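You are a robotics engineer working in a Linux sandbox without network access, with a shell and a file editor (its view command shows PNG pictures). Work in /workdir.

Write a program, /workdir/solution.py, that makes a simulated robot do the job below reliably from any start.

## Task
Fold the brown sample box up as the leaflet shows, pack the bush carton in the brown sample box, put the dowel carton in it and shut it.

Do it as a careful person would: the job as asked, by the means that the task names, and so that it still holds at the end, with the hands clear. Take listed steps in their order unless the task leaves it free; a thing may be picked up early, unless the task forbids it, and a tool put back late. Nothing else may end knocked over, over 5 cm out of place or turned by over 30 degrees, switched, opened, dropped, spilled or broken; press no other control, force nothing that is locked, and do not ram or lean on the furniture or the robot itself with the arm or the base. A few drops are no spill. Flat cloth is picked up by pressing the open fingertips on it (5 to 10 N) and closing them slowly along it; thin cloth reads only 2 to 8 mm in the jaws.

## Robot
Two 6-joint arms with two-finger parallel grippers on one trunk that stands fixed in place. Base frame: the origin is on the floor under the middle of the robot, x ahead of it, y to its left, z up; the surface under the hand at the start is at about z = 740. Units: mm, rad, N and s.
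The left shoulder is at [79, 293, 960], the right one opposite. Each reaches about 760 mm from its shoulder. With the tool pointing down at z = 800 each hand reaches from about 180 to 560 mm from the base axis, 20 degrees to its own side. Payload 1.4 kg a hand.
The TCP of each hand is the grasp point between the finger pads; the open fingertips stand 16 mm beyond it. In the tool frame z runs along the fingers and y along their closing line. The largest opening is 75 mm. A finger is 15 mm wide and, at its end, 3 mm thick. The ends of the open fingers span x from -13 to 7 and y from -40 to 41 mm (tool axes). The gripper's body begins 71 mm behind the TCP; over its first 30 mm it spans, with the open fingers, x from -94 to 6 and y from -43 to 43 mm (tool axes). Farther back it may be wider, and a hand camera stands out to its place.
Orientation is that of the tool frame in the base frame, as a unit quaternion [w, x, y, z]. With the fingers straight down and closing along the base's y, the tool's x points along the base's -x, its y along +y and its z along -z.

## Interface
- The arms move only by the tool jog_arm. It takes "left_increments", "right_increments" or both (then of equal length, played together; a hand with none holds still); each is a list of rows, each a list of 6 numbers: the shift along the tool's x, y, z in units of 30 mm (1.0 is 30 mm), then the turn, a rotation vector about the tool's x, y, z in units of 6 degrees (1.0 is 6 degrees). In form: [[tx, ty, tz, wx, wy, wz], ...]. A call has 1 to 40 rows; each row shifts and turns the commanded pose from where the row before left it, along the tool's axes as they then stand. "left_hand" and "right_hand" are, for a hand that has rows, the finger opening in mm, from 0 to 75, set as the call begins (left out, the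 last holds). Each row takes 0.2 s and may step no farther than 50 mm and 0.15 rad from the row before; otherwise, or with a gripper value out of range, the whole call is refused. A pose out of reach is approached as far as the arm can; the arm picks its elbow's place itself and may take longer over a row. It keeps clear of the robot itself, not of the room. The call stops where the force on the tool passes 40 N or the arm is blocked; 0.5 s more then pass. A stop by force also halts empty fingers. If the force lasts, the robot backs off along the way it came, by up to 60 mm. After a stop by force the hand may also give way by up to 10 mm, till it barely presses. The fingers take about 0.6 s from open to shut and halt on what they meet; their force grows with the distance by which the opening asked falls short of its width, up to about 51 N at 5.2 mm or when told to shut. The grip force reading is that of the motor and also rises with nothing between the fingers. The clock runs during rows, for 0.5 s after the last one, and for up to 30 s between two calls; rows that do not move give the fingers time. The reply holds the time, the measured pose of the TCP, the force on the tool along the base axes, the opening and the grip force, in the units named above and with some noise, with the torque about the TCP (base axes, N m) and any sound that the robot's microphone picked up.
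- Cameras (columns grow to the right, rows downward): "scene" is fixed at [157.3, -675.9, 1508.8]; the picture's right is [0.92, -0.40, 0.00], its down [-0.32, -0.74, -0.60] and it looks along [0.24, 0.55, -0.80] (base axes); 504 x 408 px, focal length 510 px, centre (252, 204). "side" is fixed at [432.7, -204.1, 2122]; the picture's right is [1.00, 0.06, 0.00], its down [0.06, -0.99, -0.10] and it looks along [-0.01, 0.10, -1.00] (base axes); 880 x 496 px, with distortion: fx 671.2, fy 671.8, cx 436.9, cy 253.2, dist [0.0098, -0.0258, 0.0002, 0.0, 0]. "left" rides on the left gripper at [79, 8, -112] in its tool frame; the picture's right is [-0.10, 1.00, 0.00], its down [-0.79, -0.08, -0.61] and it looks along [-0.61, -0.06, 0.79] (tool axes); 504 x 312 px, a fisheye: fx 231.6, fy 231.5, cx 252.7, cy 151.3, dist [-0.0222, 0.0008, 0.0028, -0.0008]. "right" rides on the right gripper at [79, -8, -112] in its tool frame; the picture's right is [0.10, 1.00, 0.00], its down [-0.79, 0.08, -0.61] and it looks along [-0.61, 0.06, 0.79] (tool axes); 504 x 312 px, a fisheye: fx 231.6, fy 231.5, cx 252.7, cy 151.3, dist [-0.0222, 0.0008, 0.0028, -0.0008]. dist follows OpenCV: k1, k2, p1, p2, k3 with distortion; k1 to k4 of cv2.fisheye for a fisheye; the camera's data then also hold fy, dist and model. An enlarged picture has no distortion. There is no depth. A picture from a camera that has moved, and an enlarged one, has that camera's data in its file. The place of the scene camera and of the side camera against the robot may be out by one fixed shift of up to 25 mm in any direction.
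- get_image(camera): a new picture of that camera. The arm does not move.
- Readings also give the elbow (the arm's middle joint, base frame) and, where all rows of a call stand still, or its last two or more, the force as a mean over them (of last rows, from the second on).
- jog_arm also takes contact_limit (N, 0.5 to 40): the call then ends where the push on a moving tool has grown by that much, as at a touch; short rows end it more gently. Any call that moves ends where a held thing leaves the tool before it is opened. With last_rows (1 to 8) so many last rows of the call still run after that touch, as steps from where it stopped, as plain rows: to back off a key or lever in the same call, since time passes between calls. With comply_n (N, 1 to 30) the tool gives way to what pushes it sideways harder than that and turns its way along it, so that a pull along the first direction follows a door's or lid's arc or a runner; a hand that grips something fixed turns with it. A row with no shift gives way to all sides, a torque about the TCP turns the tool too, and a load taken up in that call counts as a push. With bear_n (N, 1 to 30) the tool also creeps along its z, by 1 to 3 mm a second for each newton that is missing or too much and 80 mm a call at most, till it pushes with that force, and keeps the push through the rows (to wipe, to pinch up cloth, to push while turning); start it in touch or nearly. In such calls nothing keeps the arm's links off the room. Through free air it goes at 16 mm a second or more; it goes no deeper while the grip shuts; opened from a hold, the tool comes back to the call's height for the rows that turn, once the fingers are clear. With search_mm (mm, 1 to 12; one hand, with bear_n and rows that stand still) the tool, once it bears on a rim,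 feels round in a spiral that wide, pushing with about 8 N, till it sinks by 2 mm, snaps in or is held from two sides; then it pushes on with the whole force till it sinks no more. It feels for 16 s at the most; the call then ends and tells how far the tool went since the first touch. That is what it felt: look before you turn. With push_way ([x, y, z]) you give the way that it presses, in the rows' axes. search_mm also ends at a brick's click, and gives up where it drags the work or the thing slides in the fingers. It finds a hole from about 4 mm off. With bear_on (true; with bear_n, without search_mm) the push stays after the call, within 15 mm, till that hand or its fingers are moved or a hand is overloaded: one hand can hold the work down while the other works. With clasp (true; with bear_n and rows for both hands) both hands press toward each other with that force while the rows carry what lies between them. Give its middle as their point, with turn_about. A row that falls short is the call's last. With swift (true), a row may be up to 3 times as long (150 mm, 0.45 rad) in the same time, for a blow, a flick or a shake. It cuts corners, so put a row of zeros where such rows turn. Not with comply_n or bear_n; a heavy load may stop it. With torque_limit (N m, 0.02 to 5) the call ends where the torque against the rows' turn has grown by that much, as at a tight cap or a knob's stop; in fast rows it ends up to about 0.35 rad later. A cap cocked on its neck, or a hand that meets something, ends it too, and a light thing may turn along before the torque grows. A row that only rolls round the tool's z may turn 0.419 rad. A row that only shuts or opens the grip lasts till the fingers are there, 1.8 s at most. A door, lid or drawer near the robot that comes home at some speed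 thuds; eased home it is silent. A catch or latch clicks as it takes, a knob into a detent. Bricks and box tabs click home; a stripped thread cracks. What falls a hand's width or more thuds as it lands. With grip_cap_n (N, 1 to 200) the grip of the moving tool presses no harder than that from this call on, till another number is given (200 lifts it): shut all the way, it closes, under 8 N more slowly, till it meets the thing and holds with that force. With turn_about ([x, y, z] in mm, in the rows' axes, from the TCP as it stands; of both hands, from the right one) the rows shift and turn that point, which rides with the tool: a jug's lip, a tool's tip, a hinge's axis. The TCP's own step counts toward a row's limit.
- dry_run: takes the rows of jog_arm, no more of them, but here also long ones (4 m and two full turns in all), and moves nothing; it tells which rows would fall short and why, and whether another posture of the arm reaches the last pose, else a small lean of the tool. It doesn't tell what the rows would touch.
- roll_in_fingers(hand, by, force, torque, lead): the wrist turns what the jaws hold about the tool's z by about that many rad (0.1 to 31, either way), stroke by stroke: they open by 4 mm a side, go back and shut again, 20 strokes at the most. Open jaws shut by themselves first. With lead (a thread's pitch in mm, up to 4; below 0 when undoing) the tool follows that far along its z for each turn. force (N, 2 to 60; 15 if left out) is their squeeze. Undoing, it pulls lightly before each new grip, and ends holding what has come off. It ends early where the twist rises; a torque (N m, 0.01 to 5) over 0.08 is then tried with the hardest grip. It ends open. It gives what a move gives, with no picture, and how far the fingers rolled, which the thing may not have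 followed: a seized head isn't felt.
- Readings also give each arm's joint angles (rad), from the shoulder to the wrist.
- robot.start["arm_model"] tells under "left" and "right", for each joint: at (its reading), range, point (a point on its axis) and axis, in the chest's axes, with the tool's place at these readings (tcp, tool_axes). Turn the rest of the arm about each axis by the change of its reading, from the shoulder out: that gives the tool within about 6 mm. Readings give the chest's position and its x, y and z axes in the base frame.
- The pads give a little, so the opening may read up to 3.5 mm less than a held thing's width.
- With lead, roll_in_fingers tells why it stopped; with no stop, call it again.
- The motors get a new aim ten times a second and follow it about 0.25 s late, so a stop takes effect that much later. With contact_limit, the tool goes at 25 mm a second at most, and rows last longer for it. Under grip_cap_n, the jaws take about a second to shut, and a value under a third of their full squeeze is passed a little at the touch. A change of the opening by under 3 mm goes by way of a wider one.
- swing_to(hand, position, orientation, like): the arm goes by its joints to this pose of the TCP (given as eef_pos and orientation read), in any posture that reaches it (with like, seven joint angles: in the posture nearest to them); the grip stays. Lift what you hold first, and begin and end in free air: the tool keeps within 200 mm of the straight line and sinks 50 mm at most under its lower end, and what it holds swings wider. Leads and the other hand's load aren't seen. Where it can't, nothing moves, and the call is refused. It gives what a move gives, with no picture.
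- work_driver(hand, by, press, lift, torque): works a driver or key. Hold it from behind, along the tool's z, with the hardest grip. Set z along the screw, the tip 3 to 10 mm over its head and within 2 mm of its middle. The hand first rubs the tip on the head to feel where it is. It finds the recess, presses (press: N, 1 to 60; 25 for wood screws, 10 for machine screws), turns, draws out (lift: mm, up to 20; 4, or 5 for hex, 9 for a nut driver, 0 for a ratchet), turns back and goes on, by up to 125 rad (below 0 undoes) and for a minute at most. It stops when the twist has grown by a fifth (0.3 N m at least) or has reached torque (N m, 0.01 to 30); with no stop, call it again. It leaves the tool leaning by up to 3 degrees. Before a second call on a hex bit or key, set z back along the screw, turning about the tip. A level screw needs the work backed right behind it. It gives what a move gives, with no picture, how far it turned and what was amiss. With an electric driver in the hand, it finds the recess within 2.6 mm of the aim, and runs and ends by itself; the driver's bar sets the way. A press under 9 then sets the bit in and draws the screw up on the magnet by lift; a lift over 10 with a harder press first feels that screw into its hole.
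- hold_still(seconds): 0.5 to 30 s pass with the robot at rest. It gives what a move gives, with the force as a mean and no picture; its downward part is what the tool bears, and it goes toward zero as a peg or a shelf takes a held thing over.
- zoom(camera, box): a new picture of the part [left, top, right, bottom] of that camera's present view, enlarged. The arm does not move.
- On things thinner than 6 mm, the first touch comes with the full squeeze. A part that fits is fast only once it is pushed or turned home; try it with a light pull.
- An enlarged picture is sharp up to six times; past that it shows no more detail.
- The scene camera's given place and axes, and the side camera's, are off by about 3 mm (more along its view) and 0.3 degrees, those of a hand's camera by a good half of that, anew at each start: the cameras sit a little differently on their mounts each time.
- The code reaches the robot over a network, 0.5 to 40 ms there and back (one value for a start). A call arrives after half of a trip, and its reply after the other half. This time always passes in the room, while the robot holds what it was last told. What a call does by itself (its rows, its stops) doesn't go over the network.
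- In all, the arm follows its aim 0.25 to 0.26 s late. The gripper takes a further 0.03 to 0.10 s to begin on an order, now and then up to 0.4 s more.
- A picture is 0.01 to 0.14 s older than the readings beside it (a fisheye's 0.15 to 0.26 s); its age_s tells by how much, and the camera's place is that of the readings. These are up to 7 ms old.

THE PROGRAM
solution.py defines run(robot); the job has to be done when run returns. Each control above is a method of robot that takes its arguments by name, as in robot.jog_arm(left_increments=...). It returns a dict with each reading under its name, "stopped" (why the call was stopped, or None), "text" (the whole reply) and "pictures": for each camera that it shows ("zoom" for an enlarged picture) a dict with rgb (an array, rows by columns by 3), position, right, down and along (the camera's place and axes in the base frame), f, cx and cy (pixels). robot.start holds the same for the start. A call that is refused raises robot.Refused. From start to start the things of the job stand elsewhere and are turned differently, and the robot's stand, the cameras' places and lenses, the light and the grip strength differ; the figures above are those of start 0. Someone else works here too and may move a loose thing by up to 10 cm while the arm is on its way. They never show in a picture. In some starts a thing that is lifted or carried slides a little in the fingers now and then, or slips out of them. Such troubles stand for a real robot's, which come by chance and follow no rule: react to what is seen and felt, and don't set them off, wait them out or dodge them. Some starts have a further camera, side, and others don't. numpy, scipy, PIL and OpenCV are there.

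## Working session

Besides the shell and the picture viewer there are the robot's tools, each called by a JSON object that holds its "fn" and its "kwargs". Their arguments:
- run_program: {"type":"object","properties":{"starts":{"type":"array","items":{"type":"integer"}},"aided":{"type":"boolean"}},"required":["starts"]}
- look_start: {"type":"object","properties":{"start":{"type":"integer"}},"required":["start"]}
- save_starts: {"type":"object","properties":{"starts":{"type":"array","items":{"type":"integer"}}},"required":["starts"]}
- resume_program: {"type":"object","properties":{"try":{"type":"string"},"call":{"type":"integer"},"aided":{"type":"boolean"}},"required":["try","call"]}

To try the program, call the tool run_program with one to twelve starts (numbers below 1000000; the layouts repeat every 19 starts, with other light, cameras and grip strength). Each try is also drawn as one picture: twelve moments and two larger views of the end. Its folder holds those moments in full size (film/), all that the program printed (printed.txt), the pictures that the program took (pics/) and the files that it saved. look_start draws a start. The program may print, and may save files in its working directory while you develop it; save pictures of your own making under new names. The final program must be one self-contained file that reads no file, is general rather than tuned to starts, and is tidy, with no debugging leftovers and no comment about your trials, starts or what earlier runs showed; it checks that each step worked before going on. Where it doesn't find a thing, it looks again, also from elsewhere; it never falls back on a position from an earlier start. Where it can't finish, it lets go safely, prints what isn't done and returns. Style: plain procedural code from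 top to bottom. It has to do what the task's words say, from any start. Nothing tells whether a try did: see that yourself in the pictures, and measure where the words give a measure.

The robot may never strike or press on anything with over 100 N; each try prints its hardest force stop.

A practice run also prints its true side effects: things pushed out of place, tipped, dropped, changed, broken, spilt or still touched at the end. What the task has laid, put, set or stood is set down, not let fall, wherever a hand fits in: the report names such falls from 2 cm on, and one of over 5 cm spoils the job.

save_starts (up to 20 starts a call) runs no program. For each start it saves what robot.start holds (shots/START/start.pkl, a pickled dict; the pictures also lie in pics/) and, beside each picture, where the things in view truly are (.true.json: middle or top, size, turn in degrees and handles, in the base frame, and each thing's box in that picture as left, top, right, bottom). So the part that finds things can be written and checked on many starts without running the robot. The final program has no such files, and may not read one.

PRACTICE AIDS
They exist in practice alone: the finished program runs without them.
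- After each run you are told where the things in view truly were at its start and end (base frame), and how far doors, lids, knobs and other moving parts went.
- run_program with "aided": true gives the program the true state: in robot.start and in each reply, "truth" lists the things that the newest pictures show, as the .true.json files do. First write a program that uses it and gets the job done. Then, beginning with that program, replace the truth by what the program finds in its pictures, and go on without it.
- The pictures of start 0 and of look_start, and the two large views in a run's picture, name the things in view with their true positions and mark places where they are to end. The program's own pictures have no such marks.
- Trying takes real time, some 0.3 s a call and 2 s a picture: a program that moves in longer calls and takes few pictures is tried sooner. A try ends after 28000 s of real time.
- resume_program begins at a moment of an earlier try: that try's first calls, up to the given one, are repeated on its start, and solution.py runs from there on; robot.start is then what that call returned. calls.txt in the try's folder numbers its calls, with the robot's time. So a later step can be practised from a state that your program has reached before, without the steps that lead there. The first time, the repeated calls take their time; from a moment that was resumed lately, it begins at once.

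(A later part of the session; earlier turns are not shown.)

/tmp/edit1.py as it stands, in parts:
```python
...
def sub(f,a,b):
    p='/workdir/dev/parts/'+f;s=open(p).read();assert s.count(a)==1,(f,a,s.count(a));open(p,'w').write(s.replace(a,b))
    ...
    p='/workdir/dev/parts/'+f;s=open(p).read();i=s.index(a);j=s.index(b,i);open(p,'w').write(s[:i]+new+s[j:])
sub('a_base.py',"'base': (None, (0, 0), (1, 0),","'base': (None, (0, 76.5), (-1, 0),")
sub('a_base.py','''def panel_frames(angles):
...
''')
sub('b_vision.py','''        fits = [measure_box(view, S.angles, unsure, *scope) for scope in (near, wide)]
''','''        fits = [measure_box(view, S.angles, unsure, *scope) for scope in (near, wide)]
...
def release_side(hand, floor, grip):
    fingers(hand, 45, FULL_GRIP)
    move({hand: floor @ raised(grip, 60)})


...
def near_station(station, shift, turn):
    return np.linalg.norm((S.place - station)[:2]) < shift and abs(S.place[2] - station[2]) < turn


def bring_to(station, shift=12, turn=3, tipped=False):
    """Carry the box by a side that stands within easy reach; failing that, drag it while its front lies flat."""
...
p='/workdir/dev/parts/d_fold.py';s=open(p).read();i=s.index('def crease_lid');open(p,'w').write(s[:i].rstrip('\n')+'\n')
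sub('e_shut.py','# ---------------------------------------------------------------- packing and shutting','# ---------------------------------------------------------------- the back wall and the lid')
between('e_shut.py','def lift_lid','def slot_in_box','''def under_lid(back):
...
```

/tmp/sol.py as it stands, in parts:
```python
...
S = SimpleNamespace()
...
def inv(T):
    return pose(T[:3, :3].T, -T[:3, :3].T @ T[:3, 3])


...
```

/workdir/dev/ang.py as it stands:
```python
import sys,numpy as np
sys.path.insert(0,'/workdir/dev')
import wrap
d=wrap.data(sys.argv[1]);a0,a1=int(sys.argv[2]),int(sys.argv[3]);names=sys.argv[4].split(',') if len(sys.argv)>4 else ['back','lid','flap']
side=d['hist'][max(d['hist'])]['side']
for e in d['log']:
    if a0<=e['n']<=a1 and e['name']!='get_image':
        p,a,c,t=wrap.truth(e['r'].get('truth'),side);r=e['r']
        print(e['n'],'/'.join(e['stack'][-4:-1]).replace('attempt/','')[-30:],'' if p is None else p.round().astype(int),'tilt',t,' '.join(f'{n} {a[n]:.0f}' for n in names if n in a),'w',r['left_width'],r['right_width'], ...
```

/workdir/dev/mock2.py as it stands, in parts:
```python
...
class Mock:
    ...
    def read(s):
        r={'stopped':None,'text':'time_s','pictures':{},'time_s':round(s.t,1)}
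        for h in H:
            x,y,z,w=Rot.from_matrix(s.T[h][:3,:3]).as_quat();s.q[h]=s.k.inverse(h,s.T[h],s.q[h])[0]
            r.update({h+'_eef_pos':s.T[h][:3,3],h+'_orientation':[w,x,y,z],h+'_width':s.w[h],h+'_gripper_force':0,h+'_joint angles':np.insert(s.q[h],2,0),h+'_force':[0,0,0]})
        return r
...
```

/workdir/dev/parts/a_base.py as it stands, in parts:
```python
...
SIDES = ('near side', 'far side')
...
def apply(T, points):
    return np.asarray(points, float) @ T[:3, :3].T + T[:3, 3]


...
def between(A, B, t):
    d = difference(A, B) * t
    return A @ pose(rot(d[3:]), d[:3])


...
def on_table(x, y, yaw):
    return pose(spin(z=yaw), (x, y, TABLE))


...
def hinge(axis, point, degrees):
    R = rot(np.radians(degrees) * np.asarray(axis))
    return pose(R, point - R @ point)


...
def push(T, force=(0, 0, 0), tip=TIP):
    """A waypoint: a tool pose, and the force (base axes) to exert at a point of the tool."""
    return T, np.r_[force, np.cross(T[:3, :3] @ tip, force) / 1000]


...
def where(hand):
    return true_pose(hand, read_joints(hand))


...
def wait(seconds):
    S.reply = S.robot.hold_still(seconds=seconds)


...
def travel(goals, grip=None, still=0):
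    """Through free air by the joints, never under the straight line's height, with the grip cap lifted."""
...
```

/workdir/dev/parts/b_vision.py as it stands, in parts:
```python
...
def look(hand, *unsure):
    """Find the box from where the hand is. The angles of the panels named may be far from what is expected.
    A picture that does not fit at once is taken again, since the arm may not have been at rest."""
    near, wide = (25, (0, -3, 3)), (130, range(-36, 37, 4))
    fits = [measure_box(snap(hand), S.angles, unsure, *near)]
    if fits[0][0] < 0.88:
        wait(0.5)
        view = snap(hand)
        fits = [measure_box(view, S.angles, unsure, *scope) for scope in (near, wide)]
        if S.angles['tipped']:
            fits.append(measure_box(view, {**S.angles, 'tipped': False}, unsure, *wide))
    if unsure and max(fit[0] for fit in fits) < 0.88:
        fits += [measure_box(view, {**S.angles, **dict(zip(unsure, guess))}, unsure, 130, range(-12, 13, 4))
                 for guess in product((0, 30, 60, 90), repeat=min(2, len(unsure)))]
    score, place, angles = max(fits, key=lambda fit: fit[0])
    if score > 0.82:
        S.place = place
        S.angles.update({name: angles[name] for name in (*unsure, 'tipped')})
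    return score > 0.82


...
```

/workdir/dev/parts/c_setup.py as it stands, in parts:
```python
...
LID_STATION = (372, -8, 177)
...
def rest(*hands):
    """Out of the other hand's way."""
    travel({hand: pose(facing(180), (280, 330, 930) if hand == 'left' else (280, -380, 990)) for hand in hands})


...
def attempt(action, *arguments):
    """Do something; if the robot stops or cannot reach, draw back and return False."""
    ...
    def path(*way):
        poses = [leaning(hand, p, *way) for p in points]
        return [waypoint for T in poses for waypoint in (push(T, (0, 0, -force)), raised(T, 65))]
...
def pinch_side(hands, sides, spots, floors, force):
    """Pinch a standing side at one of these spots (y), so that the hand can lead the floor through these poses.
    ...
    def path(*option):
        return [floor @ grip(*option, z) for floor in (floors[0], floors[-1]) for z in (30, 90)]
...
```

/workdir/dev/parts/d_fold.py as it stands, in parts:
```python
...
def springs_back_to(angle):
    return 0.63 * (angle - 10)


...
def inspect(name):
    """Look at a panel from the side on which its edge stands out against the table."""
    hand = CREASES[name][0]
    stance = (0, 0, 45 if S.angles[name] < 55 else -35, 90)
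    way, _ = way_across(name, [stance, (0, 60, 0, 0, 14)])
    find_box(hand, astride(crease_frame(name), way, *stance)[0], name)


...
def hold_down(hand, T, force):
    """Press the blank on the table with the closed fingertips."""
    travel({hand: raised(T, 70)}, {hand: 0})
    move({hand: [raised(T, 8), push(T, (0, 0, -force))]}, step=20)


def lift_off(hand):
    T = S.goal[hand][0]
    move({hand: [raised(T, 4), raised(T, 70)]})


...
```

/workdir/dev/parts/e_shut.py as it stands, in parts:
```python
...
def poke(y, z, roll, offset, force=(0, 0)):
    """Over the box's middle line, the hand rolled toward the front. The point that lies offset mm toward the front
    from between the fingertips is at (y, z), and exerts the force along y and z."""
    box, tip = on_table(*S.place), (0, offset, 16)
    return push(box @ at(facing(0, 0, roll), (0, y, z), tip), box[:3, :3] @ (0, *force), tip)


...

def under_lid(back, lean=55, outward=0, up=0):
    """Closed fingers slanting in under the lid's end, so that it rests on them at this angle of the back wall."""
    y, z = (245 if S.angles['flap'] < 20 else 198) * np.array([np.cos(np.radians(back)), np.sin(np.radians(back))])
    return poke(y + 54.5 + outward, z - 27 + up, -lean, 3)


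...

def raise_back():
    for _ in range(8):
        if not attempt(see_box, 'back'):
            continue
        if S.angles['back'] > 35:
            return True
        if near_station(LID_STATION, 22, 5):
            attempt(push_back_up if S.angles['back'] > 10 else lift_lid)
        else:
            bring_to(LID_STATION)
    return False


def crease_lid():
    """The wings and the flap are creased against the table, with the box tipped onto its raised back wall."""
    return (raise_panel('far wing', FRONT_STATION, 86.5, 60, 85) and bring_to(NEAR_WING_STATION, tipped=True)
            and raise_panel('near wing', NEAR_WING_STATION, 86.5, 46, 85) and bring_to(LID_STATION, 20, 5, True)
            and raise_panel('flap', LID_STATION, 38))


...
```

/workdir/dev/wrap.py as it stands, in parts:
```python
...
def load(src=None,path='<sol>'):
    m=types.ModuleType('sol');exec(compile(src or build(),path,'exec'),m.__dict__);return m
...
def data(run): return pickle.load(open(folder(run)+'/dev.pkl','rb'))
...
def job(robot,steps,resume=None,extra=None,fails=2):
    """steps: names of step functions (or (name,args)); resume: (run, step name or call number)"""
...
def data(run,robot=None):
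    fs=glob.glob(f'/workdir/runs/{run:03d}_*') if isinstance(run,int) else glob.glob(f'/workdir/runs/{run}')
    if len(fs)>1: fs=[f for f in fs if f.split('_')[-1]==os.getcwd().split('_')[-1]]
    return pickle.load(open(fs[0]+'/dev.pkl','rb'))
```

View /workdir/runs/090_start80/film.png

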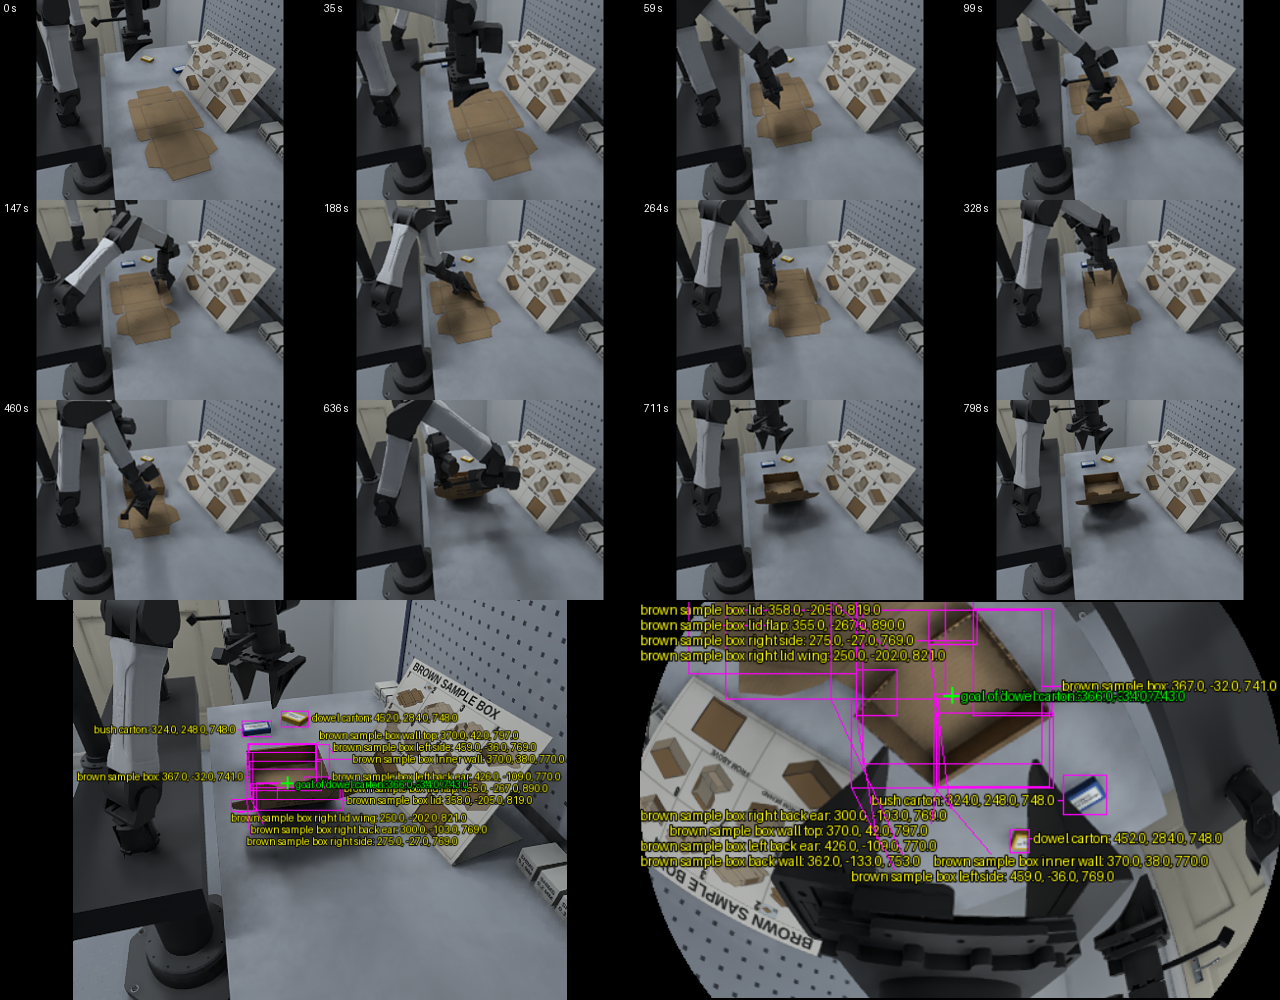

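```bash
cd /workdir; for s in 80 73; do python3 - <<EOF
import sys;sys.path.insert(0,'dev')
import wrap
d=wrap.data('088_start$s');print(d['marks']['raise_back'],d['marks']['pack_bush'])
import os;os.system(f"python3 dev/ang.py 088_start$s {d['marks']['raise_back']} {d['marks']['pack_bush']} | grep -E 'lift_lid|push_back'")
EOF
done; python3 - <<'EOF'
import sys;sys.path.insert(0,'/workdir/dev')
import wrap,numpy as np,copy
m=wrap.load();S=m.S;d=wrap.data('090_start80')
for e in d['log']:
    if e['n'] in (345,346,347,348,349,358,359,360,361):
        vars(S).update(copy.deepcopy(d['hist'][e['n']]));S.reply=e['r'];B=m.inv(m.on_table(*S.place))
        print(e['n'],[(h,m.apply(B@m.where(h),m.TIP).round(),m.apply(B@S.goal[h][0],m.TIP).round(),e['r'][h+'_force']) for h in m.HANDS])
EOF
```

```text
562 lift_lid/travel/move [377 -11 177] tilt 0 lid 0 flap 50 w 75.0 28.2 
564 lift_lid/hold_down/move [377 -11 177] tilt 0 back 0 lid -0 flap 50 w 0.0 28.2 
565 lift_lid/move [377 -11 177] tilt 0 back 0 lid -0 flap 50 w 0.0 28.2 
566 raise_back/lift_lid [377 -11 177] tilt 0 back 0 lid 0 flap 46 w 0.0 2.4 
567 lift_lid/move [377 -11 177] tilt 0 back 47 lid 12 flap 44 w 0.0 2.4 
568 raise_back/lift_lid [377 -11 177] tilt 0 back 47 lid 12 flap 44 w 0.0 2.4 
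569 lift_lid/move [377 -11 177] tilt 0 back 21 lid 0 flap 45 w 0.0 2.4 
570 raise_back/lift_lid [377 -11 177] tilt 0 back 18 lid -0 flap 45 w 0.0 29.4 
571 lift_lid/move [377 -11 177] tilt 0 back 18 lid -0 flap 45 w 0.0 29.4 
572 lift_lid/lift_off/move [377 -11 177] tilt 0 back 18 lid -0 flap 45 w 0.0 29.4 
576 push_back_up/travel/move [377 -11 177] tilt 0 lid -0 flap 45 w 75.0 0.0 
578 push_back_up/hold_down/move [377 -11 177] tilt 0 back 18 lid -0 flap 45 w 0.0 0.0 
579 push_back_up/move [377 -11 177] tilt 0 lid -0 flap 45 w 0.0 0.0 
580 push_back_up/move [377 -11 177] tilt 0 back 90 lid 9 flap 45 w 0.0 0.0 
581 raise_back/push_back_up [377 -11 177] tilt 0 back 90 lid 9 flap 45 w 0.0 0.0 
582 push_back_up/move [377 -11 177] tilt 0 back 42 lid 0 flap 45 w 0.0 0.0 
583 push_back_up/lift_off/move [377 -12 177] tilt 0 back 42 lid 0 flap 45 w 0.0 0.0 
558 586
656 lift_lid/travel/move [380  -2 177] tilt 0 lid 0 flap 40 w 74.9 27.7 
658 lift_lid/hold_down/move [380  -2 177] tilt 0 back 0 lid -0 flap 40 w 0.0 27.7 
659 lift_lid/move [380  -2 177] tilt 0 back 0 lid -0 flap 40 w 0.0 27.7 
660 raise_back/lift_lid [380  -2 177] tilt 0 back 1 lid 1 flap 39 w 0.0 2.5 
661 lift_lid/move [380  -2 177] tilt 0 back 48 lid 12 flap 36 w 0.0 2.5 
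662 raise_back/lift_lid [380  -2 177] tilt 0 back 48 lid 11 flap 36 w 0.0 2.5 
663 lift_lid/move [380  -2 177] tilt 0 back 21 lid 1 flap 38 w 0.0 2.5 
664 raise_back/lift_lid [380  -2 177] tilt 0 back 18 lid -0 flap 38 w 0.0 29.5 
665 lift_lid/move [380  -2 177] tilt 0 back 18 lid -0 flap 38 w 0.0 29.5 
666 lift_lid/lift_off/move [380  -2 177] tilt 0 back 18 lid -0 flap 38 w 0.0 29.5 
670 push_back_up/travel/move [380  -2 177] tilt 0 lid -0 flap 38 w 74.9 0.0 
672 push_back_up/hold_down/move [380  -2 177] tilt 0 back 18 lid -0 flap 38 w 0.0 0.0 
673 push_back_up/move [380  -2 177] tilt 0 lid -0 flap 40 w 0.0 0.0 
674 push_back_up/move [380  -2 177] tilt 0 back 90 lid 9 flap 40 w 0.0 0.0 
675 raise_back/push_back_up [380  -2 177] tilt 0 back 90 lid 9 flap 40 w 0.0 0.0 
676 push_back_up/move [380  -2 177] tilt 0 back 42 lid 0 flap 40 w 0.0 0.0 
677 push_back_up/lift_off/move [380  -2 177] tilt 0 back 42 lid 0 flap 40 w 0.0 0.0 
652 680
345 [('left', array([94., 15., 51.]), array([92., 16., 52.]), [0.7, -1.5, 0.1]), ('right', array([ -0., 300.,  15.]), array([  0., 297.,  13.]), [0.0, -1.6, -0.6])]
346 [('left', array([95., 25., 29.]), array([92., 25., 30.]), [-1.9, 5.1, 13.1]), ('right', array([ -0., 300.,  15.]), array([  0., 297.,  13.]), [0.1, 0.3, 0.7])]
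347 [('left', array([94., 25., 29.]), array([92., 25., 30.]), [-0.4, 1.5, 12.5]), ('right', array([ -2., 191., 173.]), array([  0., 186., 178.]), [2.3, -1.8, -3.7])]
348 [('left', array([94., 25., 29.]), array([92., 25., 30.]), [-1.0, 2.5, 13.0]), ('right', array([ -2., 191., 173.]), array([  0., 186., 178.]), [1.2, -2.3, -0.4])]
349 [('left', array([93., 25., 32.]), array([92., 25., 30.]), [0.2, 1.1, 0.2]), ('right', array([ -0., 341.,  89.]), array([  0., 340.,  91.]), [2.7, -1.3, -1.1])]
358 [('left', array([  4., -15.,   1.]), array([ -0., -10.,   2.]), [0.7, 0.2, 13.6]), ('right', array([ -0., 295.,  33.]), array([ -0., 293.,  32.]), [1.4, -0.9, -1.0])]
359 [('left', array([  4., -14.,   1.]), array([ -0., -10.,   2.]), [-0.4, -0.3, 14.1]), ('right', array([  2.,  62., 168.]), array([ -0.,  57., 168.]), [-2.9, -2.1, -0.5])]
360 [('left', array([  4., -14.,   1.]), array([ -0., -10.,   2.]), [0.2, 0.0, 14.6]), ('right', array([  2.,  62., 168.]), array([ -0.,  57., 168.]), [-1.4, -2.0, 0.3])]
361 [('left', array([  4., -14.,   1.]), array([ -0., -10.,   2.]), [0.4, 0.4, 14.4]), ('right', array([  2., 305., 111.]), array([ -0., 302., 112.]), [3.0, -3.0, -0.1])]
```

```bash
cd /workdir/dev; cat > /tmp/edit3.py <<'EOF'
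exec(open('/tmp/edit1.py').read().split("sub('a_base.py'")[0])
between('e_shut.py','def under_lid','def raise_back','''def way_under_lid():
    """Closed fingers go in under the lid and carry it up. They move inward as soon as the hand clears the lid,
    so that it is the back wall's crease that gives way and not the lid's."""
    return [poke(y, z, -lean, 3) for y, z, lean in (
        (342, 100, 42), (342, 18, 48), (296, 15, 55), (286, 48, 60), (264, 83, 66), (232, 109, 68), (197, 120, 68),
        (163, 123, 65), (126, 136, 55), (89, 144, 40), (58, 143, 35))]


def lift_lid():
    """Tilt the box by a side till the other hand gets under the lid. Then hold the box down by that side,
    and lift the lid till the back wall's crease has given way."""
    box, way = on_table(*S.place), way_under_lid()
    floors = [box, box @ hinge((1, 0, 0), (0, -76.5, 0), 13)]
    _, grip = pinch_side(('left',), SIDES, (25,), floors, 30)
    if grip is None:
        return
    move({'left': floors[1] @ grip}, step=5, turn=2.5)
    travel({'right': way[0][0]}, {'right': 0})
    move({'right': way[1:3]}, step=20)
    move({'left': [box @ grip, push(box @ grip, (0, 0, -13))]}, step=5, turn=2.5)
    move({'right': way[3:8]}, step=15)
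    wait(3)
    S.angles['back'] = springs_back_to(42)
    move({'right': way[6::-1]}, step=20)
    move({'left': box @ grip})
    release_side('left', box, grip)


def push_back_up():
    """Hold the floor down, slip the other hand under the lid, and push the back wall upright."""
    way = way_under_lid()
    travel({'right': way[0][0]}, {'right': 0})
    hold_down('left', poke(0, 2, 20, 0)[0], 14)
    move({'right': way[1:]}, step=15)
    wait(7)
    move({'right': way[-2::-1]}, step=20)
    lift_off('left')
    S.angles['back'] = springs_back_to(80)


''')
EOF
python3 /tmp/edit3.py; python3 ord.py "[(367,-20,177),(385,-25,181),(355,-18,173),(375,12,181)]" | grep -E "^\(|lift_lid|push_back|ERR"
cat > /workdir/solution.py <<'EOF'
import sys; sys.path.insert(0,'/workdir/dev')
import wrap
def extra(m,P):
    mv=m.move
    def move(paths,*a,**k):
        if sys._getframe(1).f_code.co_name in('lift_lid','push_back_up') and k.get('step')==15:
            for w in paths['right']: mv({'right':w},*a,**k)
        else: mv(paths,*a,**k)
    m.move=move
def run(robot):
    wrap.job(robot,['raise_back','crease_lid','stand_box_up'],resume=(88,'crease_lid'),extra=extra,fails=3)
EOF
```

```text
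(367, -20, 177)
  lift_lid () 
  push_back_up () hold_down l m64 d14 inner#2 | lift_off l m66 d15 inner#2
(385, -25, 181)
  lift_lid () lift_lid r m-1 d22 flap#3
  push_back_up () hold_down l m77 d15 inner#2 | push_back_up r m-1 d29 flap#3
(355, -18, 173)
  lift_lid () lift_lid r m9 d22 flap#3
  push_back_up () hold_down l m57 d14 inner#2 | push_back_up r m9 d30 flap#3 | lift_off l m58 d15 inner#2
(375, 12, 181)
  lift_lid () 
  push_back_up () hold_down l m68 d14 inner#2 | lift_off l m70 d15 inner#2
```

{"fn": "resume_program", "kwargs": {"try": "088_start80", "call": 335, "aided": true}}

```text
start 80: the program ran to its end; ended at 1075 s after 271 calls; force stops 1, the hardest at 40 N; side effects: none; picture: runs/091_start80/film.png
truly, at the start (base frame, mm): brown sample box middle [424.0, -219.0, 741.0], turned -177.0 degrees; bush carton middle [618.0, 111.0, 748.0], turned 9.0 degrees; brown sample box inside top [424.0, -221.0, 743.0], turned -177.0 degrees; dowel carton middle [452.0, 284.0, 748.0], turned -49.0 degrees; brown sample box right front ear middle [301.0, -122.0, 741.0], turned to -0.0 degrees (shut 90.0, open 0.0); brown sample box right side middle [305.0, -225.0, 741.0], turned to -0.0 degrees (shut 90.0, open 0.0); brown sample box front wall middle [419.0, -115.0, 741.0], turned to -0.0 degrees (shut 90.0, open 0.0); brown sample box wall top middle [418.0, -84.0, 741.0], turned to -0.0 degrees (shut 90.0, open 0.0); brown sample box inner wall middle [417.0, -54.0, 741.0], turned to -0.0 degrees (shut 90.0, open 0.0); brown sample box right back ear middle [310.0, -327.0, 741.0], turned to 0.0 degrees (shut 90.0, open 0.0); brown sample box back wall middle [429.0, -324.0, 741.0], turned to -0.0 degrees (shut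 90.0, open 0.0); brown sample box left front ear middle [538.0, -112.0, 741.0], turned to -0.0 degrees (shut 90.0, open 0.0); brown sample box left side middle [543.0, -214.0, 741.0], turned to -0.0 degrees (shut 90.0, open 0.0); brown sample box right lid wing middle [325.0, -431.0, 741.0], turned to 0.0 degrees (shut 90.0, open 0.0); brown sample box lid middle [433.0, -423.0, 741.0], turned to 0.0 degrees (shut 90.0, open 0.0); brown sample box left back ear middle [548.0, -317.0, 741.0], turned to 0.0 degrees (shut 90.0, open 0.0)
truly, at the end (base frame, mm): brown sample box middle [371.0, -5.0, 741.0], turned 177.0 degrees; bush carton middle [324.0, 248.0, 748.0], turned 1.0 degrees; brown sample box inside top [371.0, -6.0, 743.0], turned 177.0 degrees; dowel carton middle [452.0, 284.0, 748.0], turned -49.0 degrees; brown sample box wall top middle [375.0, 69.0, 797.0], turned to 80.9 degrees (shut 90.0, open 0.0); brown sample box front wall middle [375.0, 72.0, 769.0], turned to 89.6 degrees (shut 90.0, open 0.0); brown sample box inner wall middle [375.0, 65.0, 770.0], turned to 98.3 degrees (shut 90.0, open 0.0); brown sample box right side middle [279.0, 0.0, 769.0], turned to 89.0 degrees (shut 90.0, open 0.0); brown sample box left side middle [463.0, -9.0, 769.0], turned to 88.8 degrees (shut 90.0, open 0.0); brown sample box lid flap middle [359.0, -243.0, 882.0], turned to 45.5 degrees (shut 90.0, open 0.0); brown sample box left back ear middle [430.0, -82.0, 770.0], turned to 88.2 degrees (shut 90.0, open 0.0); brown sample box right back ear middle [305.0, -76.0, 770.0], turned to 87.0 degrees (shut 90.0, open 0.0); brown sample box back wall middle [366.0, -104.0, 757.0], turned to 33.9 degrees (shut 90.0, open 0.0); brown sample box right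 lid wing middle [277.0, -169.0, 834.0], turned to 91.7 degrees (shut 90.0, open 0.0); brown sample box lid middle [362.0, -184.0, 816.0], turned to 3.3 degrees (shut 90.0, open 0.0); brown sample box left lid wing middle [450.0, -178.0, 834.0], turned to 87.8 degrees (shut 90.0, open 0.0)
truly, parts that move: brown sample box right front ear turns from 90 (shut) to 0 (open) degrees: -0 at the start, -0 to -0 on the way, -0 at the end; brown sample box right side turns from 90 (shut) to 0 (open) degrees: -0 at the start, -0 to 89.3 on the way, 89 at the end; brown sample box front wall turns from 90 (shut) to 0 (open) degrees: -0 at the start, -0 to 89.6 on the way, 89.6 at the end; brown sample box wall top turns from 90 (shut) to 0 (open) degrees: -0 at the start, -0 to 81.4 on the way, 80.9 at the end; brown sample box inner wall turns from 90 (shut) to 0 (open) degrees: -0 at the start, -0 to 98.3 on the way, 98.3 at the end; brown sample box right back ear turns from 90 (shut) to 0 (open) degrees: 0 at the start, 0 to 89.4 on the way, 87 at the end; brown sample box back wall turns from 90 (shut) to 0 (open) degrees: -0 at the start, -1.4 to 87.4 on the way, 33.9 at the end; brown sample box left front ear turns from 90 (shut) to 0 (open) degrees: -0 at the start, -0 to -0 on the way, -0 at the end
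== raise_back True call 378 t693 [368 -18 178]
  [462] ['attempt', 'lift'] stopped in row 2 (right hand): the force on the tool passed its limit at 40 N (the readings are from after the stop); the commanded pose is now the measured one
lift: stopped in row 2 (right hand): the force on the tool passed its limit at 40 N (the readings are from after the stop); the commanded pose is now the measured one
== crease_lid True call 593 t1048 [368   0 178]
== stand_box_up True call 606 t1074 [371  -5 177]
wall 330 near side:89 far side:89 near back ear:87 far back ear:88 front:90 top:81 inner:98 back:34 lid:3 near wing:92 far wing:88 flap:46
```

```bash
cd /workdir; grep -v choose runs/091_start80/notes.txt; python3 dev/ang.py 091_start80 343 378 | cut -c1-90 | grep -vE "rest/|glance"; python3 dev/ang.py 091_start80 379 606 | awk '{for(i=1;i<=NF;i++){if($i=="tilt")t=$(i+1); if($i=="back")b=$(i+1); if($i=="lid")l=$(i+1)}; k=t" "b" "l; if(k!=p) print $1,$2,"tilt",t,"back",b,"lid",l; p=k}' | head -70
```

```text
338 t614 look l  [368 -20 177]  d[1.5 0.5 0.4] back 0/0  
359 t656 look l  [368 -18 178]  d[0.5 0.4 0.2] back 20/15 lid 0/5  
378 t693 look l  [369 -17 177]  d[ 1.1  0.8 -0.3] back 45/40 lid 0/6  
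382 t699 look l  [368 -19 177]  d[-0.3 -0.8 -0.4] back 45/40 lid 0/6  
392 t722 look r  [354 -18 177]  d[-6.7 10.   0.6] nbear 92/88 back 45/37 lid 0/4 tilt37 T
395 t729 look r  [363 -17 177]  d[ 1.8 11.6 -0. ] nbear 92/88 back 45/37 lid 0/4 fwing 1/0 tilt37 T
412 t752 look r  [362 -22 176]  d[ 0.6  6.9 -0. ] nbear 92/88 back 45/36 fwing 24/21 tilt36 T
429 t776 look r  [364 -22 176]  d[0.7 6.4 0. ] nbear 92/88 back 45/36 fwing 39/37 tilt36 T
439 t807 look r  [368 -19 175]  d[ 1.8  7.3 -0.3] nbear 92/88 back 45/35 fwing 89/88 tilt35 T
450 t831 look r  [391 -27 178]  d[-1.1  4.9  0.6] nbear 92/88 back 45/35 tilt35 T
453 t835 look r  [391 -29 178]  d[-0.7  3.3  0.3] nbear 92/88 back 45/35 nwing 2/0 tilt35 T
467 t851 look r  [391 -24 180]  d[0.2 6.3 0.3] nbear 92/88 back 45/35 nwing -2/2 tilt35 T
484 t874 look r  [391 -24 180]  d[0.2 6.2 0.4] nbear 92/87 back 45/35 nwing 18/22 tilt35 T
501 t897 look r  [390 -25 180]  d[-1.   4.8  0.6] nbear 92/87 back 45/35 nwing 35/37 tilt35 T
511 t930 look r  [397 -24 180]  d[0.3 2.  0.9] nbear 92/87 back 45/34 nwing 74/78 tilt34 T
529 t957 look r  [398 -24 179]  d[ 2.6  0.7 -0.4] nbear 92/87 back 45/34 nwing 92/92 tilt34 T
539 t973 look r  [376  -5 178]  d[0.6 4.2 0.2] nbear 92/87 back 45/34 tilt34 T
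542 t977 look r  [373 -10 178]  d[-2.8 -1.3  0.3] nbear 92/87 back 45/34 flap 12/1 tilt34 T
558 t999 look r  [373  -6 177]  d[-3.3 -2.1  0.4] nbear 92/87 back 45/34 flap 26/20 tilt35 T
574 t1021 look r  [374  -5 177]  d[-3.3 -0.9  0.6] nbear 92/87 back 45/35 flap 38/34 tilt35 T
593 t1048 look r  [366  -3 178]  d[-1.9 -2.5  0.4] nbear 92/87 back 45/34 flap 49/46 tilt34 T
603 t1069 look r  [374  -2 177]  d[2.7 2.6 0. ] nbear 92/87 back 45/34  
606 t1074 look l  [372  -5 177]  d[ 1.1 -0.2 -0.1] nbear 92/87 back 37/34  
343 lift_lid/move [365 -14 177] tilt 12 back -1 lid -0 flap 0 w 2.4 0.0 
344 lift_lid/travel/move [365 -14 177] tilt 12 back -1 lid -0 flap 0 w 2.4 0.0 
345 lift_lid/move [365 -14 177] tilt 12 back -1 lid -0 flap 0 w 2.4 0.0 
346 lift_lid/move [367 -18 177] tilt 0 back 5 lid 5 flap 1 w 2.4 0.0 
347 lift_lid/move [367 -18 177] tilt 0 back 9 lid 8 flap 2 w 2.4 0.0 
348 lift_lid/move [367 -18 177] tilt 0 back 14 lid 13 flap 3 w 2.4 0.0 
349 lift_lid/move [367 -17 178] tilt 0 back 19 lid 21 flap -2 w 2.4 0.0 
350 lift_lid/move [367 -17 178] tilt 0 back 29 lid 19 flap -1 w 2.4 0.0 
351 lift_lid/move [367 -17 178] tilt 0 back 40 lid 19 flap -1 w 2.4 0.0 
352 raise_back/lift_lid [367 -17 178] tilt 0 back 41 lid 18 flap -1 w 2.4 0.0 
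353 lift_lid/move [367 -17 178] tilt 0 back 15 lid 6 flap -0 w 2.4 0.0 
354 lift_lid/move [368 -18 177] tilt 0 back 15 lid 6 flap -0 w 2.4 0.0 
355 lift_lid/release_side [368 -18 177] tilt 0 back 15 lid 5 flap -0 w 45.3 0.0 
356 lift_lid/release_side/move [368 -18 177] tilt 0 back 15 lid 5 flap -0 w 45.3 0.0 
360 push_back_up/travel/move [368 -18 177] tilt 0 back 15 lid 5 flap -0 w 75.0 0.0 
361 hold_down/travel/move [368 -18 177] tilt 0 back 15 lid 5 flap -0 w 0.0 0.0 
362 push_back_up/hold_down/move [368 -18 177] tilt 0 back 15 lid 5 flap -0 w 0.0 0.0 
363 push_back_up/move [368 -18 177] tilt 0 back 15 lid 5 flap -0 w 0.0 0.0 
364 push_back_up/move [368 -18 177] tilt 0 back 15 lid 5 flap -0 w 0.0 0.0 
365 push_back_up/move [368 -18 177] tilt 0 back 15 lid 5 flap -0 w 0.0 0.0 
366 push_back_up/move [368 -18 177] tilt 0 back 20 lid 7 flap -0 w 0.0 0.0 
367 push_back_up/move [368 -18 177] tilt 0 back 26 lid 12 flap -1 w 0.0 0.0 
368 push_back_up/move [368 -18 177] tilt 0 back 35 lid 13 flap -1 w 0.0 0.0 
369 push_back_up/move [368 -18 177] tilt 0 back 44 lid 16 flap -1 w 0.0 0.0 
370 push_back_up/move [368 -18 177] tilt 0 back 59 lid 16 flap -1 w 0.0 0.0 
371 push_back_up/move [368 -18 177] tilt 0 back 74 lid 16 flap -1 w 0.0 0.0 
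372 push_back_up/move [368 -18 177] tilt 0 back 87 lid 16 flap -1 w 0.0 0.0 
373 raise_back/push_back_up [368 -18 178] tilt 0 back 87 lid 14 flap -1 w 0.0 0.0 
374 push_back_up/move [368 -18 178] tilt 0 back 40 lid 6 flap -1 w 0.0 0.0 
375 push_back_up/lift_off/move [368 -18 178] tilt 0 back 40 lid 6 flap -1 w 0.0 0.0 
379 rest/travel/move tilt 0 back 40 lid 6
387 carry/move tilt 45 back 43 lid 5
388 carry/release_side tilt 34 back 37 lid 4
389 carry/release_side/move tilt 37 back 37 lid 4
398 lift/move tilt 39 back 37 lid 2
400 raise_panel/lift tilt 38 back 37 lid 2
409 lift/move tilt 38 back 37 lid 1
410 lift/move tilt 36 back 36 lid 2
415 lift/move tilt 38 back 36 lid 2
427 lift/move tilt 36 back 36 lid 2
432 bend/move tilt 36 back 35 lid 1
435 bend/move tilt 37 back 35 lid 1
436 raise_panel/bend tilt 35 back 35 lid 2
444 carry/pinch_side tilt 35 back 35 lid 3
456 lift/move tilt 37 back 35 lid 2
462 lift/move tilt 35 back 35 lid 1
464 raise_panel/retreat tilt 36 back 35 lid 1
465 retreat/move tilt 35 back 35 lid 3
470 lift/move tilt 37 back 35 lid 2
472 raise_panel/lift tilt 36 back 35 lid 2
473 raise_panel/lift tilt 37 back 35 lid 2
479 lift/move tilt 36 back 35 lid 2
482 lift/move tilt 35 back 35 lid 2
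487 lift/move tilt 37 back 35 lid 2
498 lift/move tilt 36 back 35 lid 2
499 lift/move tilt 35 back 35 lid 2
505 bend/move tilt 35 back 34 lid 1
508 raise_panel/bend tilt 34 back 34 lid 3
513 flatten/move tilt 36 back 34 lid 2
527 flatten/move tilt 34 back 34 lid 3
544 lift/move tilt 35 back 34 lid 2
545 lift/move tilt 36 back 34 lid 2
550 lift/move tilt 36 back 35 lid 2
556 lift/move tilt 35 back 34 lid 2
561 lift/move tilt 36 back 35 lid 2
572 lift/move tilt 35 back 35 lid 2
577 lift/move tilt 36 back 35 lid 2
581 raise_panel/lift tilt 35 back 35 lid 1
582 lift/fingers/move tilt 36 back 34 lid 1
583 lift/move tilt 35 back 34 lid 2
584 lift/move tilt 36 back 34 lid 2
585 lift/move tilt 34 back 34 lid 2
586 lift/move tilt 36 back 34 lid 2
587 lift/move tilt 35 back 34 lid 2
591 lift/move tilt 34 back 34 lid 2
598 carry/move tilt 0 back 34 lid 3
```

```bash
cd /workdir/dev; cat > /tmp/edit4.py <<'EOF'
exec(open('/tmp/edit1.py').read().split("sub('a_base.py'")[0])
between('e_shut.py','def way_under_lid','def crease_lid','''def way_under_lid():
    """Closed fingers go in under the lid and carry it up. They move inward as soon as the hand clears the lid,
    so that it is the back wall's crease that gives way and not the lid's."""
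    return [poke(y, z, -lean, 3) for y, z, lean in (
        (342, 100, 42), (342, 18, 48), (296, 15, 55), (286, 48, 60), (264, 83, 66), (232, 109, 68), (192, 115, 68),
        (160, 119, 65), (123, 127, 55), (88, 135, 40), (54, 133, 35))]


def lift_lid():
    """Tilt the box by a side till the other hand gets well under the lid. Then press the box down by that side,
    and lift the lid on till the back wall's crease has given way."""
    box, way = on_table(*S.place), way_under_lid()
    floors = [box @ hinge((1, 0, 0), (0, -76.5, 0), tilt) for tilt in (0, 9, 18, 27)]
    _, grip = pinch_side(('left',), SIDES, (25,), floors, 30)
    if grip is None:
        return
    move({'left': [floor @ grip for floor in floors[1:]]}, step=5, turn=2.5)
    travel({'right': way[0][0]}, {'right': 0})
    move({'right': way[4:6]}, step=20)
    move({'left': [push(floors[k] @ grip, (0, 0, -press)) for k, press in ((2, 3), (1, 10), (0, 14))]}, step=5, turn=2)
    move({'right': way[6:8]}, step=15)
    wait(5)
    S.angles['back'] = springs_back_to(42)
    move({'right': way[6::-1]}, step=20)
    move({'left': box @ grip})
    release_side('left', box, grip)


def push_back_up():
    """Hold the floor down, slip the other hand under the lid, and push the back wall upright."""
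    way = way_under_lid()
    travel({'right': way[0][0]}, {'right': 0})
    hold_down('left', poke(0, 2, 20, 0)[0], 14)
    move({'right': way[1:]}, step=15)
    wait(12)
    move({'right': way[-2::-1]}, step=20)
    lift_off('left')
    S.angles['back'] = springs_back_to(80)


def raise_back():
    for wanted in range(39, 31, -1):
        if not attempt(see_box, 'back'):
            continue
        if S.angles['back'] > wanted:
            return True
        if near_station(LID_STATION, 22, 5):
            attempt(push_back_up if S.angles['back'] > 10 else lift_lid)
        else:
            bring_to(LID_STATION)
    return False


''')
sub('b_vision.py','''    near, wide = (25, (0, -3, 3)), (130, range(-36, 37, 4))
''','''    near, wide = (25, (0, -3, 3)), (130, range(-36, 37, 4))
    if S.angles['tipped'] and 'back' not in unsure:
        unsure += ('back',)
''')
EOF
python3 /tmp/edit4.py; python3 ord.py "[(367,-20,177),(385,-25,181),(355,-18,173),(375,12,181)]" | grep -E "^\(|lift_lid|push_back|ERR"
cat > /workdir/solution.py <<'EOF'
import sys; sys.path.insert(0,'/workdir/dev')
import wrap
def extra(m,P):
    mv=m.move
    def move(paths,*a,**k):
        if sys._getframe(1).f_code.co_name in('lift_lid','push_back_up') and (k.get('step')==15 or k.get('turn')==2):
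            (h,ws),=paths.items()
            for w in ws: mv({h:w},*a,**k)
        else: mv(paths,*a,**k)
    m.move=move
def tip(m,P):
    m.bring_to(m.FRONT_STATION,tipped=True);m.rest('left')
    for n in('far wing','near wing','flap'): m.inspect(n)
def run(robot):
    wrap.job(robot,['raise_back',tip,'stand_box_up'],resume=(88,'crease_lid'),extra=extra,fails=3)
EOF
```

```text
(367, -20, 177)
  lift_lid () 
  push_back_up () hold_down l m64 d14 inner#2 | lift_off l m66 d15 inner#2
(385, -25, 181)
  lift_lid () lift_lid r m-1 d18 flap#3
  push_back_up () hold_down l m77 d15 inner#2 | push_back_up r m-1 d27 flap#3
(355, -18, 173)
  lift_lid () lift_lid r m9 d19 flap#3
  push_back_up () hold_down l m57 d14 inner#2 | push_back_up r m9 d27 flap#9 | lift_off l m58 d15 inner#2
(375, 12, 181)
  lift_lid () 
  push_back_up () hold_down l m68 d14 inner#2 | lift_off l m70 d15 inner#2
```

{"fn": "resume_program", "kwargs": {"try": "088_start80", "call": 335, "aided": true}}

```text
start 80: the program ran to its end; ended at 809 s after 92 calls; force stops 0; side effects: none; picture: runs/092_start80/film.png
truly, at the start (base frame, mm): brown sample box middle [424.0, -219.0, 741.0], turned -177.0 degrees; bush carton middle [618.0, 111.0, 748.0], turned 9.0 degrees; brown sample box inside top [424.0, -221.0, 743.0], turned -177.0 degrees; dowel carton middle [452.0, 284.0, 748.0], turned -49.0 degrees; brown sample box right front ear middle [301.0, -122.0, 741.0], turned to -0.0 degrees (shut 90.0, open 0.0); brown sample box right side middle [305.0, -225.0, 741.0], turned to -0.0 degrees (shut 90.0, open 0.0); brown sample box front wall middle [419.0, -115.0, 741.0], turned to -0.0 degrees (shut 90.0, open 0.0); brown sample box wall top middle [418.0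, -84.0, 741.0], turned to -0.0 degrees (shut 90.0, open 0.0); brown sample box inner wall middle [417.0, -54.0, 741.0], turned to -0.0 degrees (shut 90.0, open 0.0); brown sample box right back ear middle [310.0, -327.0, 741.0], turned to 0.0 degrees (shut 90.0, open 0.0); brown sample box back wall middle [429.0, -324.0, 741.0], turned to -0.0 degrees (shut 90.0, open 0.0); brown sample box left front ear middle [538.0, -112.0, 741.0], turned to -0.0 degrees (shut 90.0, open 0.0); brown sample box left side middle [543.0, -214.0, 741.0], turned to -0.0 degrees (shut 90.0, open 0.0); brown sample box right lid wing middle [325.0, -431.0, 741.0], turned to 0.0 degrees (shut 90.0, open 0.0); brown sample box lid middle [433.0, -423.0, 741.0], turned to 0.0 degrees (shut 90.0, open 0.0); brown sample box left back ear middle [548.0, -317.0, 741.0], turned to 0.0 degrees (shut 90.0, open 0.0)
truly, at the end (base frame, mm): brown sample box middle [374.0, -14.0, 741.0], turned 176.0 degrees; bush carton middle [324.0, 248.0, 748.0], turned 1.0 degrees; brown sample box inside top [374.0, -15.0, 743.0], turned 176.0 degrees; dowel carton middle [452.0, 284.0, 748.0], turned -49.0 degrees; brown sample box wall top middle [378.0, 60.0, 797.0], turned to 81.2 degrees (shut 90.0, open 0.0); brown sample box front wall middle [379.0, 63.0, 769.0], turned to 89.6 degrees (shut 90.0, open 0.0); brown sample box inner wall middle [378.0, 56.0, 770.0], turned to 97.9 degrees (shut 90.0, open 0.0); brown sample box lid flap middle [358.0, -253.0, 891.0], turned to 0.9 degrees (shut 90.0, open 0.0); brown sample box right side middle [282.0, -8.0, 769.0], turned to 89.7 degrees (shut 90.0, open 0.0); brown sample box left side middle [466.0, -20.0, 769.0], turned to 88.8 degrees (shut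 90.0, open 0.0); brown sample box right back ear middle [307.0, -83.0, 769.0], turned to 89.2 degrees (shut 90.0, open 0.0); brown sample box left back ear middle [432.0, -91.0, 770.0], turned to 90.0 degrees (shut 90.0, open 0.0); brown sample box back wall middle [368.0, -111.0, 760.0], turned to 42.2 degrees (shut 90.0, open 0.0); brown sample box right lid wing middle [255.0, -179.0, 829.0], turned to 0.2 degrees (shut 90.0, open 0.0); brown sample box lid middle [363.0, -184.0, 827.0], turned to 0.2 degrees (shut 90.0, open 0.0); brown sample box left lid wing middle [471.0, -193.0, 829.0], turned to 0.2 degrees (shut 90.0, open 0.0)
truly, parts that move: brown sample box right front ear turns from 90 (shut) to 0 (open) degrees: -0 at the start, -0 to -0 on the way, -0 at the end; brown sample box right side turns from 90 (shut) to 0 (open) degrees: -0 at the start, -0 to 89.9 on the way, 89.7 at the end; brown sample box front wall turns from 90 (shut) to 0 (open) degrees: -0 at the start, -0 to 89.6 on the way, 89.6 at the end; brown sample box wall top turns from 90 (shut) to 0 (open) degrees: -0 at the start, -0 to 81.4 on the way, 81.2 at the end; brown sample box inner wall turns from 90 (shut) to 0 (open) degrees: -0 at the start, -0 to 97.9 on the way, 97.9 at the end; brown sample box right back ear turns from 90 (shut) to 0 (open) degrees: 0 at the start, 0 to 90.1 on the way, 89.2 at the end; brown sample box back wall turns from 90 (shut) to 0 (open) degrees: -0 at the start, -1.4 to 90.5 on the way, 42.2 at the end; brown sample box left front ear turns from 90 (shut) to 0 (open) degrees: -0 at the start, -0 to -0 on the way, -0 at the end
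== raise_back True call 377 t699 [367 -17 177]
== tip None call 395 t742 [361 -30 177]
== stand_box_up True call 427 t809 [374 -14 176]
wall 202 near side:90 far side:89 near back ear:89 far back ear:90 front:90 top:81 inner:98 back:42 lid:0 near wing:0 far wing:0 flap:1
```

```bash
cd /workdir; grep -v choose runs/092_start80/notes.txt; python3 dev/ang.py 092_start80 343 420 | cut -c1-80 | grep -vE "rest/|glance|travel"
```

```text
338 t614 look l  [368 -19 177]  d[1.6 0.8 0.5] back 1/0  
358 t656 look l  [366 -15 178]  d[-1.9  1.5  0.7] back 18/18  
377 t699 look l  [367 -15 178]  d[-0.1  1.3  0.4] back 43/42  
387 t721 look r  [361 -26 177]  d[0.2 3.7 0. ] nbear 92/88 tilt40 T
390 t728 look r  [360 -31 176]  d[-0.3 -1.1 -0.4] nbear 92/88 fwing -1/0 tilt40 T
393 t738 look r  [359 -28 177]  d[-1.3  1.4  0.3] nbear 92/88 nwing -3/0 tilt40 T
395 t742 look r  [361 -33 176]  d[ 0.8 -3.  -0.2] nbear 92/88 flap 1/1 tilt40 T
405 t761 look r  [375 -11 176]  d[ 1.5  2.1 -0.1] nbear 92/88  
408 t766 look l  [372 -14 176]  d[-1.3 -0.4 -0.1] nbear 92/88 back 39/39  
427 t809 look l  [373 -13 176]  d[-1.2  1.   0.1] back 42/42  
343 lift_lid/move [368  -2 177] tilt 26 back -1 lid -0 flap 0 w 2.4 0.0 
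345 lift_lid/move [368  -2 177] tilt 26 back -1 lid -0 flap 0 w 2.4 0.0 
346 lift_lid/move [368  -9 177] tilt 18 back 5 lid 4 flap 0 w 2.4 0.0 
347 lift_lid/move [367 -16 177] tilt 6 back 15 lid 12 flap 3 w 2.4 0.0 
348 lift_lid/move [367 -17 177] tilt 0 back 26 lid 12 flap 1 w 2.4 0.0 
349 lift_lid/move [367 -17 177] tilt 0 back 34 lid 12 flap 1 w 2.4 0.0 
350 lift_lid/move [367 -17 177] tilt 0 back 46 lid 10 flap 1 w 2.4 0.0 
351 raise_back/lift_lid [367 -17 177] tilt 0 back 46 lid 10 flap 1 w 2.4 0.0 
352 lift_lid/move [367 -17 177] tilt 0 back 18 lid -0 flap 1 w 2.4 0.0 
353 lift_lid/move [367 -17 177] tilt 1 back 18 lid -0 flap 1 w 2.4 0.0 
354 lift_lid/release_side [367 -17 177] tilt 0 back 18 lid -0 flap 1 w 45.3 0.0 
355 lift_lid/release_side/move [367 -17 177] tilt 0 back 18 lid -0 flap 1 w 45.3
361 push_back_up/hold_down/move [367 -17 177] tilt 0 back 18 lid -0 flap 1 w 0.0
362 push_back_up/move [367 -17 177] tilt 0 back 18 lid -0 flap 1 w 0.0 0.0 
363 push_back_up/move [367 -17 177] tilt 0 back 18 lid -0 flap 1 w 0.0 0.0 
364 push_back_up/move [367 -17 177] tilt 0 back 18 lid -0 flap 1 w 0.0 0.0 
365 push_back_up/move [367 -17 177] tilt 0 back 24 lid 2 flap 1 w 0.0 0.0 
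366 push_back_up/move [367 -17 177] tilt 0 back 32 lid 4 flap 1 w 0.0 0.0 
367 push_back_up/move [367 -17 177] tilt 0 back 40 lid 6 flap 1 w 0.0 0.0 
368 push_back_up/move [367 -17 177] tilt 0 back 49 lid 8 flap 1 w 0.0 0.0 
369 push_back_up/move [367 -17 177] tilt 0 back 64 lid 8 flap 1 w 0.0 0.0 
370 push_back_up/move [367 -17 177] tilt 0 back 79 lid 8 flap 1 w 0.0 0.0 
371 push_back_up/move [367 -17 177] tilt 0 back 90 lid 12 flap 1 w 0.0 0.0 
372 raise_back/push_back_up [367 -17 177] tilt 0 back 90 lid 12 flap 1 w 0.0 0.0
373 push_back_up/move [367 -17 177] tilt 0 back 42 lid 0 flap 1 w 0.0 0.0 
374 push_back_up/lift_off/move [367 -17 177] tilt 0 back 42 lid 0 flap 1 w 0.0 0
380 carry/pinch_side/move [367 -17 177] tilt 0 back 42 lid 0 flap 1 w 74.4 51.9 
381 carry/pinch_side [369 -16 177] tilt 0 back 42 lid 0 flap 1 w 74.4 2.4 
382 carry/move [361 -30 177] tilt 42 back 42 lid -0 flap 1 w 74.4 2.4 
383 carry/release_side [361 -30 177] tilt 40 back 41 lid -0 flap 1 w 74.4 45.3 
384 carry/release_side/move [361 -30 177] tilt 40 back 41 lid -0 flap 1 w 74.4 4
398 carry/pinch_side/move [361 -30 177] tilt 40 back 41 lid -0 flap 1 w 74.4 51.
399 carry/pinch_side [364 -31 176] tilt 40 back 41 lid -0 flap 1 w 74.4 2.4 
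400 carry/move [374 -14 176] tilt 0 back 39 lid -0 flap 1 w 74.4 2.4 
401 carry/release_side [374 -14 176] tilt 0 back 39 lid -0 flap 1 w 74.4 44.4 
402 carry/release_side/move [374 -14 176] tilt 0 back 39 lid -0 flap 1 w 74.4 44
411 push_back_up/hold_down/move [374 -14 176] tilt 0 back 39 lid -0 flap 1 w 0.0
412 push_back_up/move [374 -14 176] tilt 0 back 39 lid -0 flap 1 w 0.0 0.0 
413 push_back_up/move [374 -14 176] tilt 0 back 39 lid -0 flap 1 w 0.0 0.0 
414 push_back_up/move [374 -14 176] tilt 0 back 39 lid -0 flap 1 w 0.0 0.0 
415 push_back_up/move [374 -14 176] tilt 0 back 39 lid -0 flap 1 w 0.0 0.0 
416 push_back_up/move [374 -14 176] tilt 0 back 39 lid -0 flap 1 w 0.0 0.0 
417 push_back_up/move [374 -14 176] tilt 0 back 44 lid -0 flap 1 w 0.0 0.0 
418 push_back_up/move [374 -14 176] tilt 0 back 54 lid 0 flap 1 w 0.0 0.0 
419 push_back_up/move [374 -14 176] tilt 0 back 68 lid 2 flap 1 w 0.0 0.0 
420 push_back_up/move [374 -14 176] tilt 0 back 82 lid 3 flap 1 w 0.0 0.0 
```

```bash
cd /workdir; sed -i "s/hold_down('left', poke(0, 2, 20, 0)\[0\], 14)/hold_down('left', poke(0, 2, 25, 0)[0], 14)/" dev/parts/e_shut.py; cp dev/full.py solution.py; cat solution.py; cp -r dev/parts dev/keep/parts_093
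```

```text
import sys; sys.path.insert(0,'/workdir/dev')
import wrap
def run(robot):
    wrap.job(robot,['find_blank','park_cartons','lay_out_blank','fold_sides','fold_ears','fold_front','raise_back','crease_lid','stand_box_up','pack_bush','pack_dowel','shut_box'],fails=12)
```

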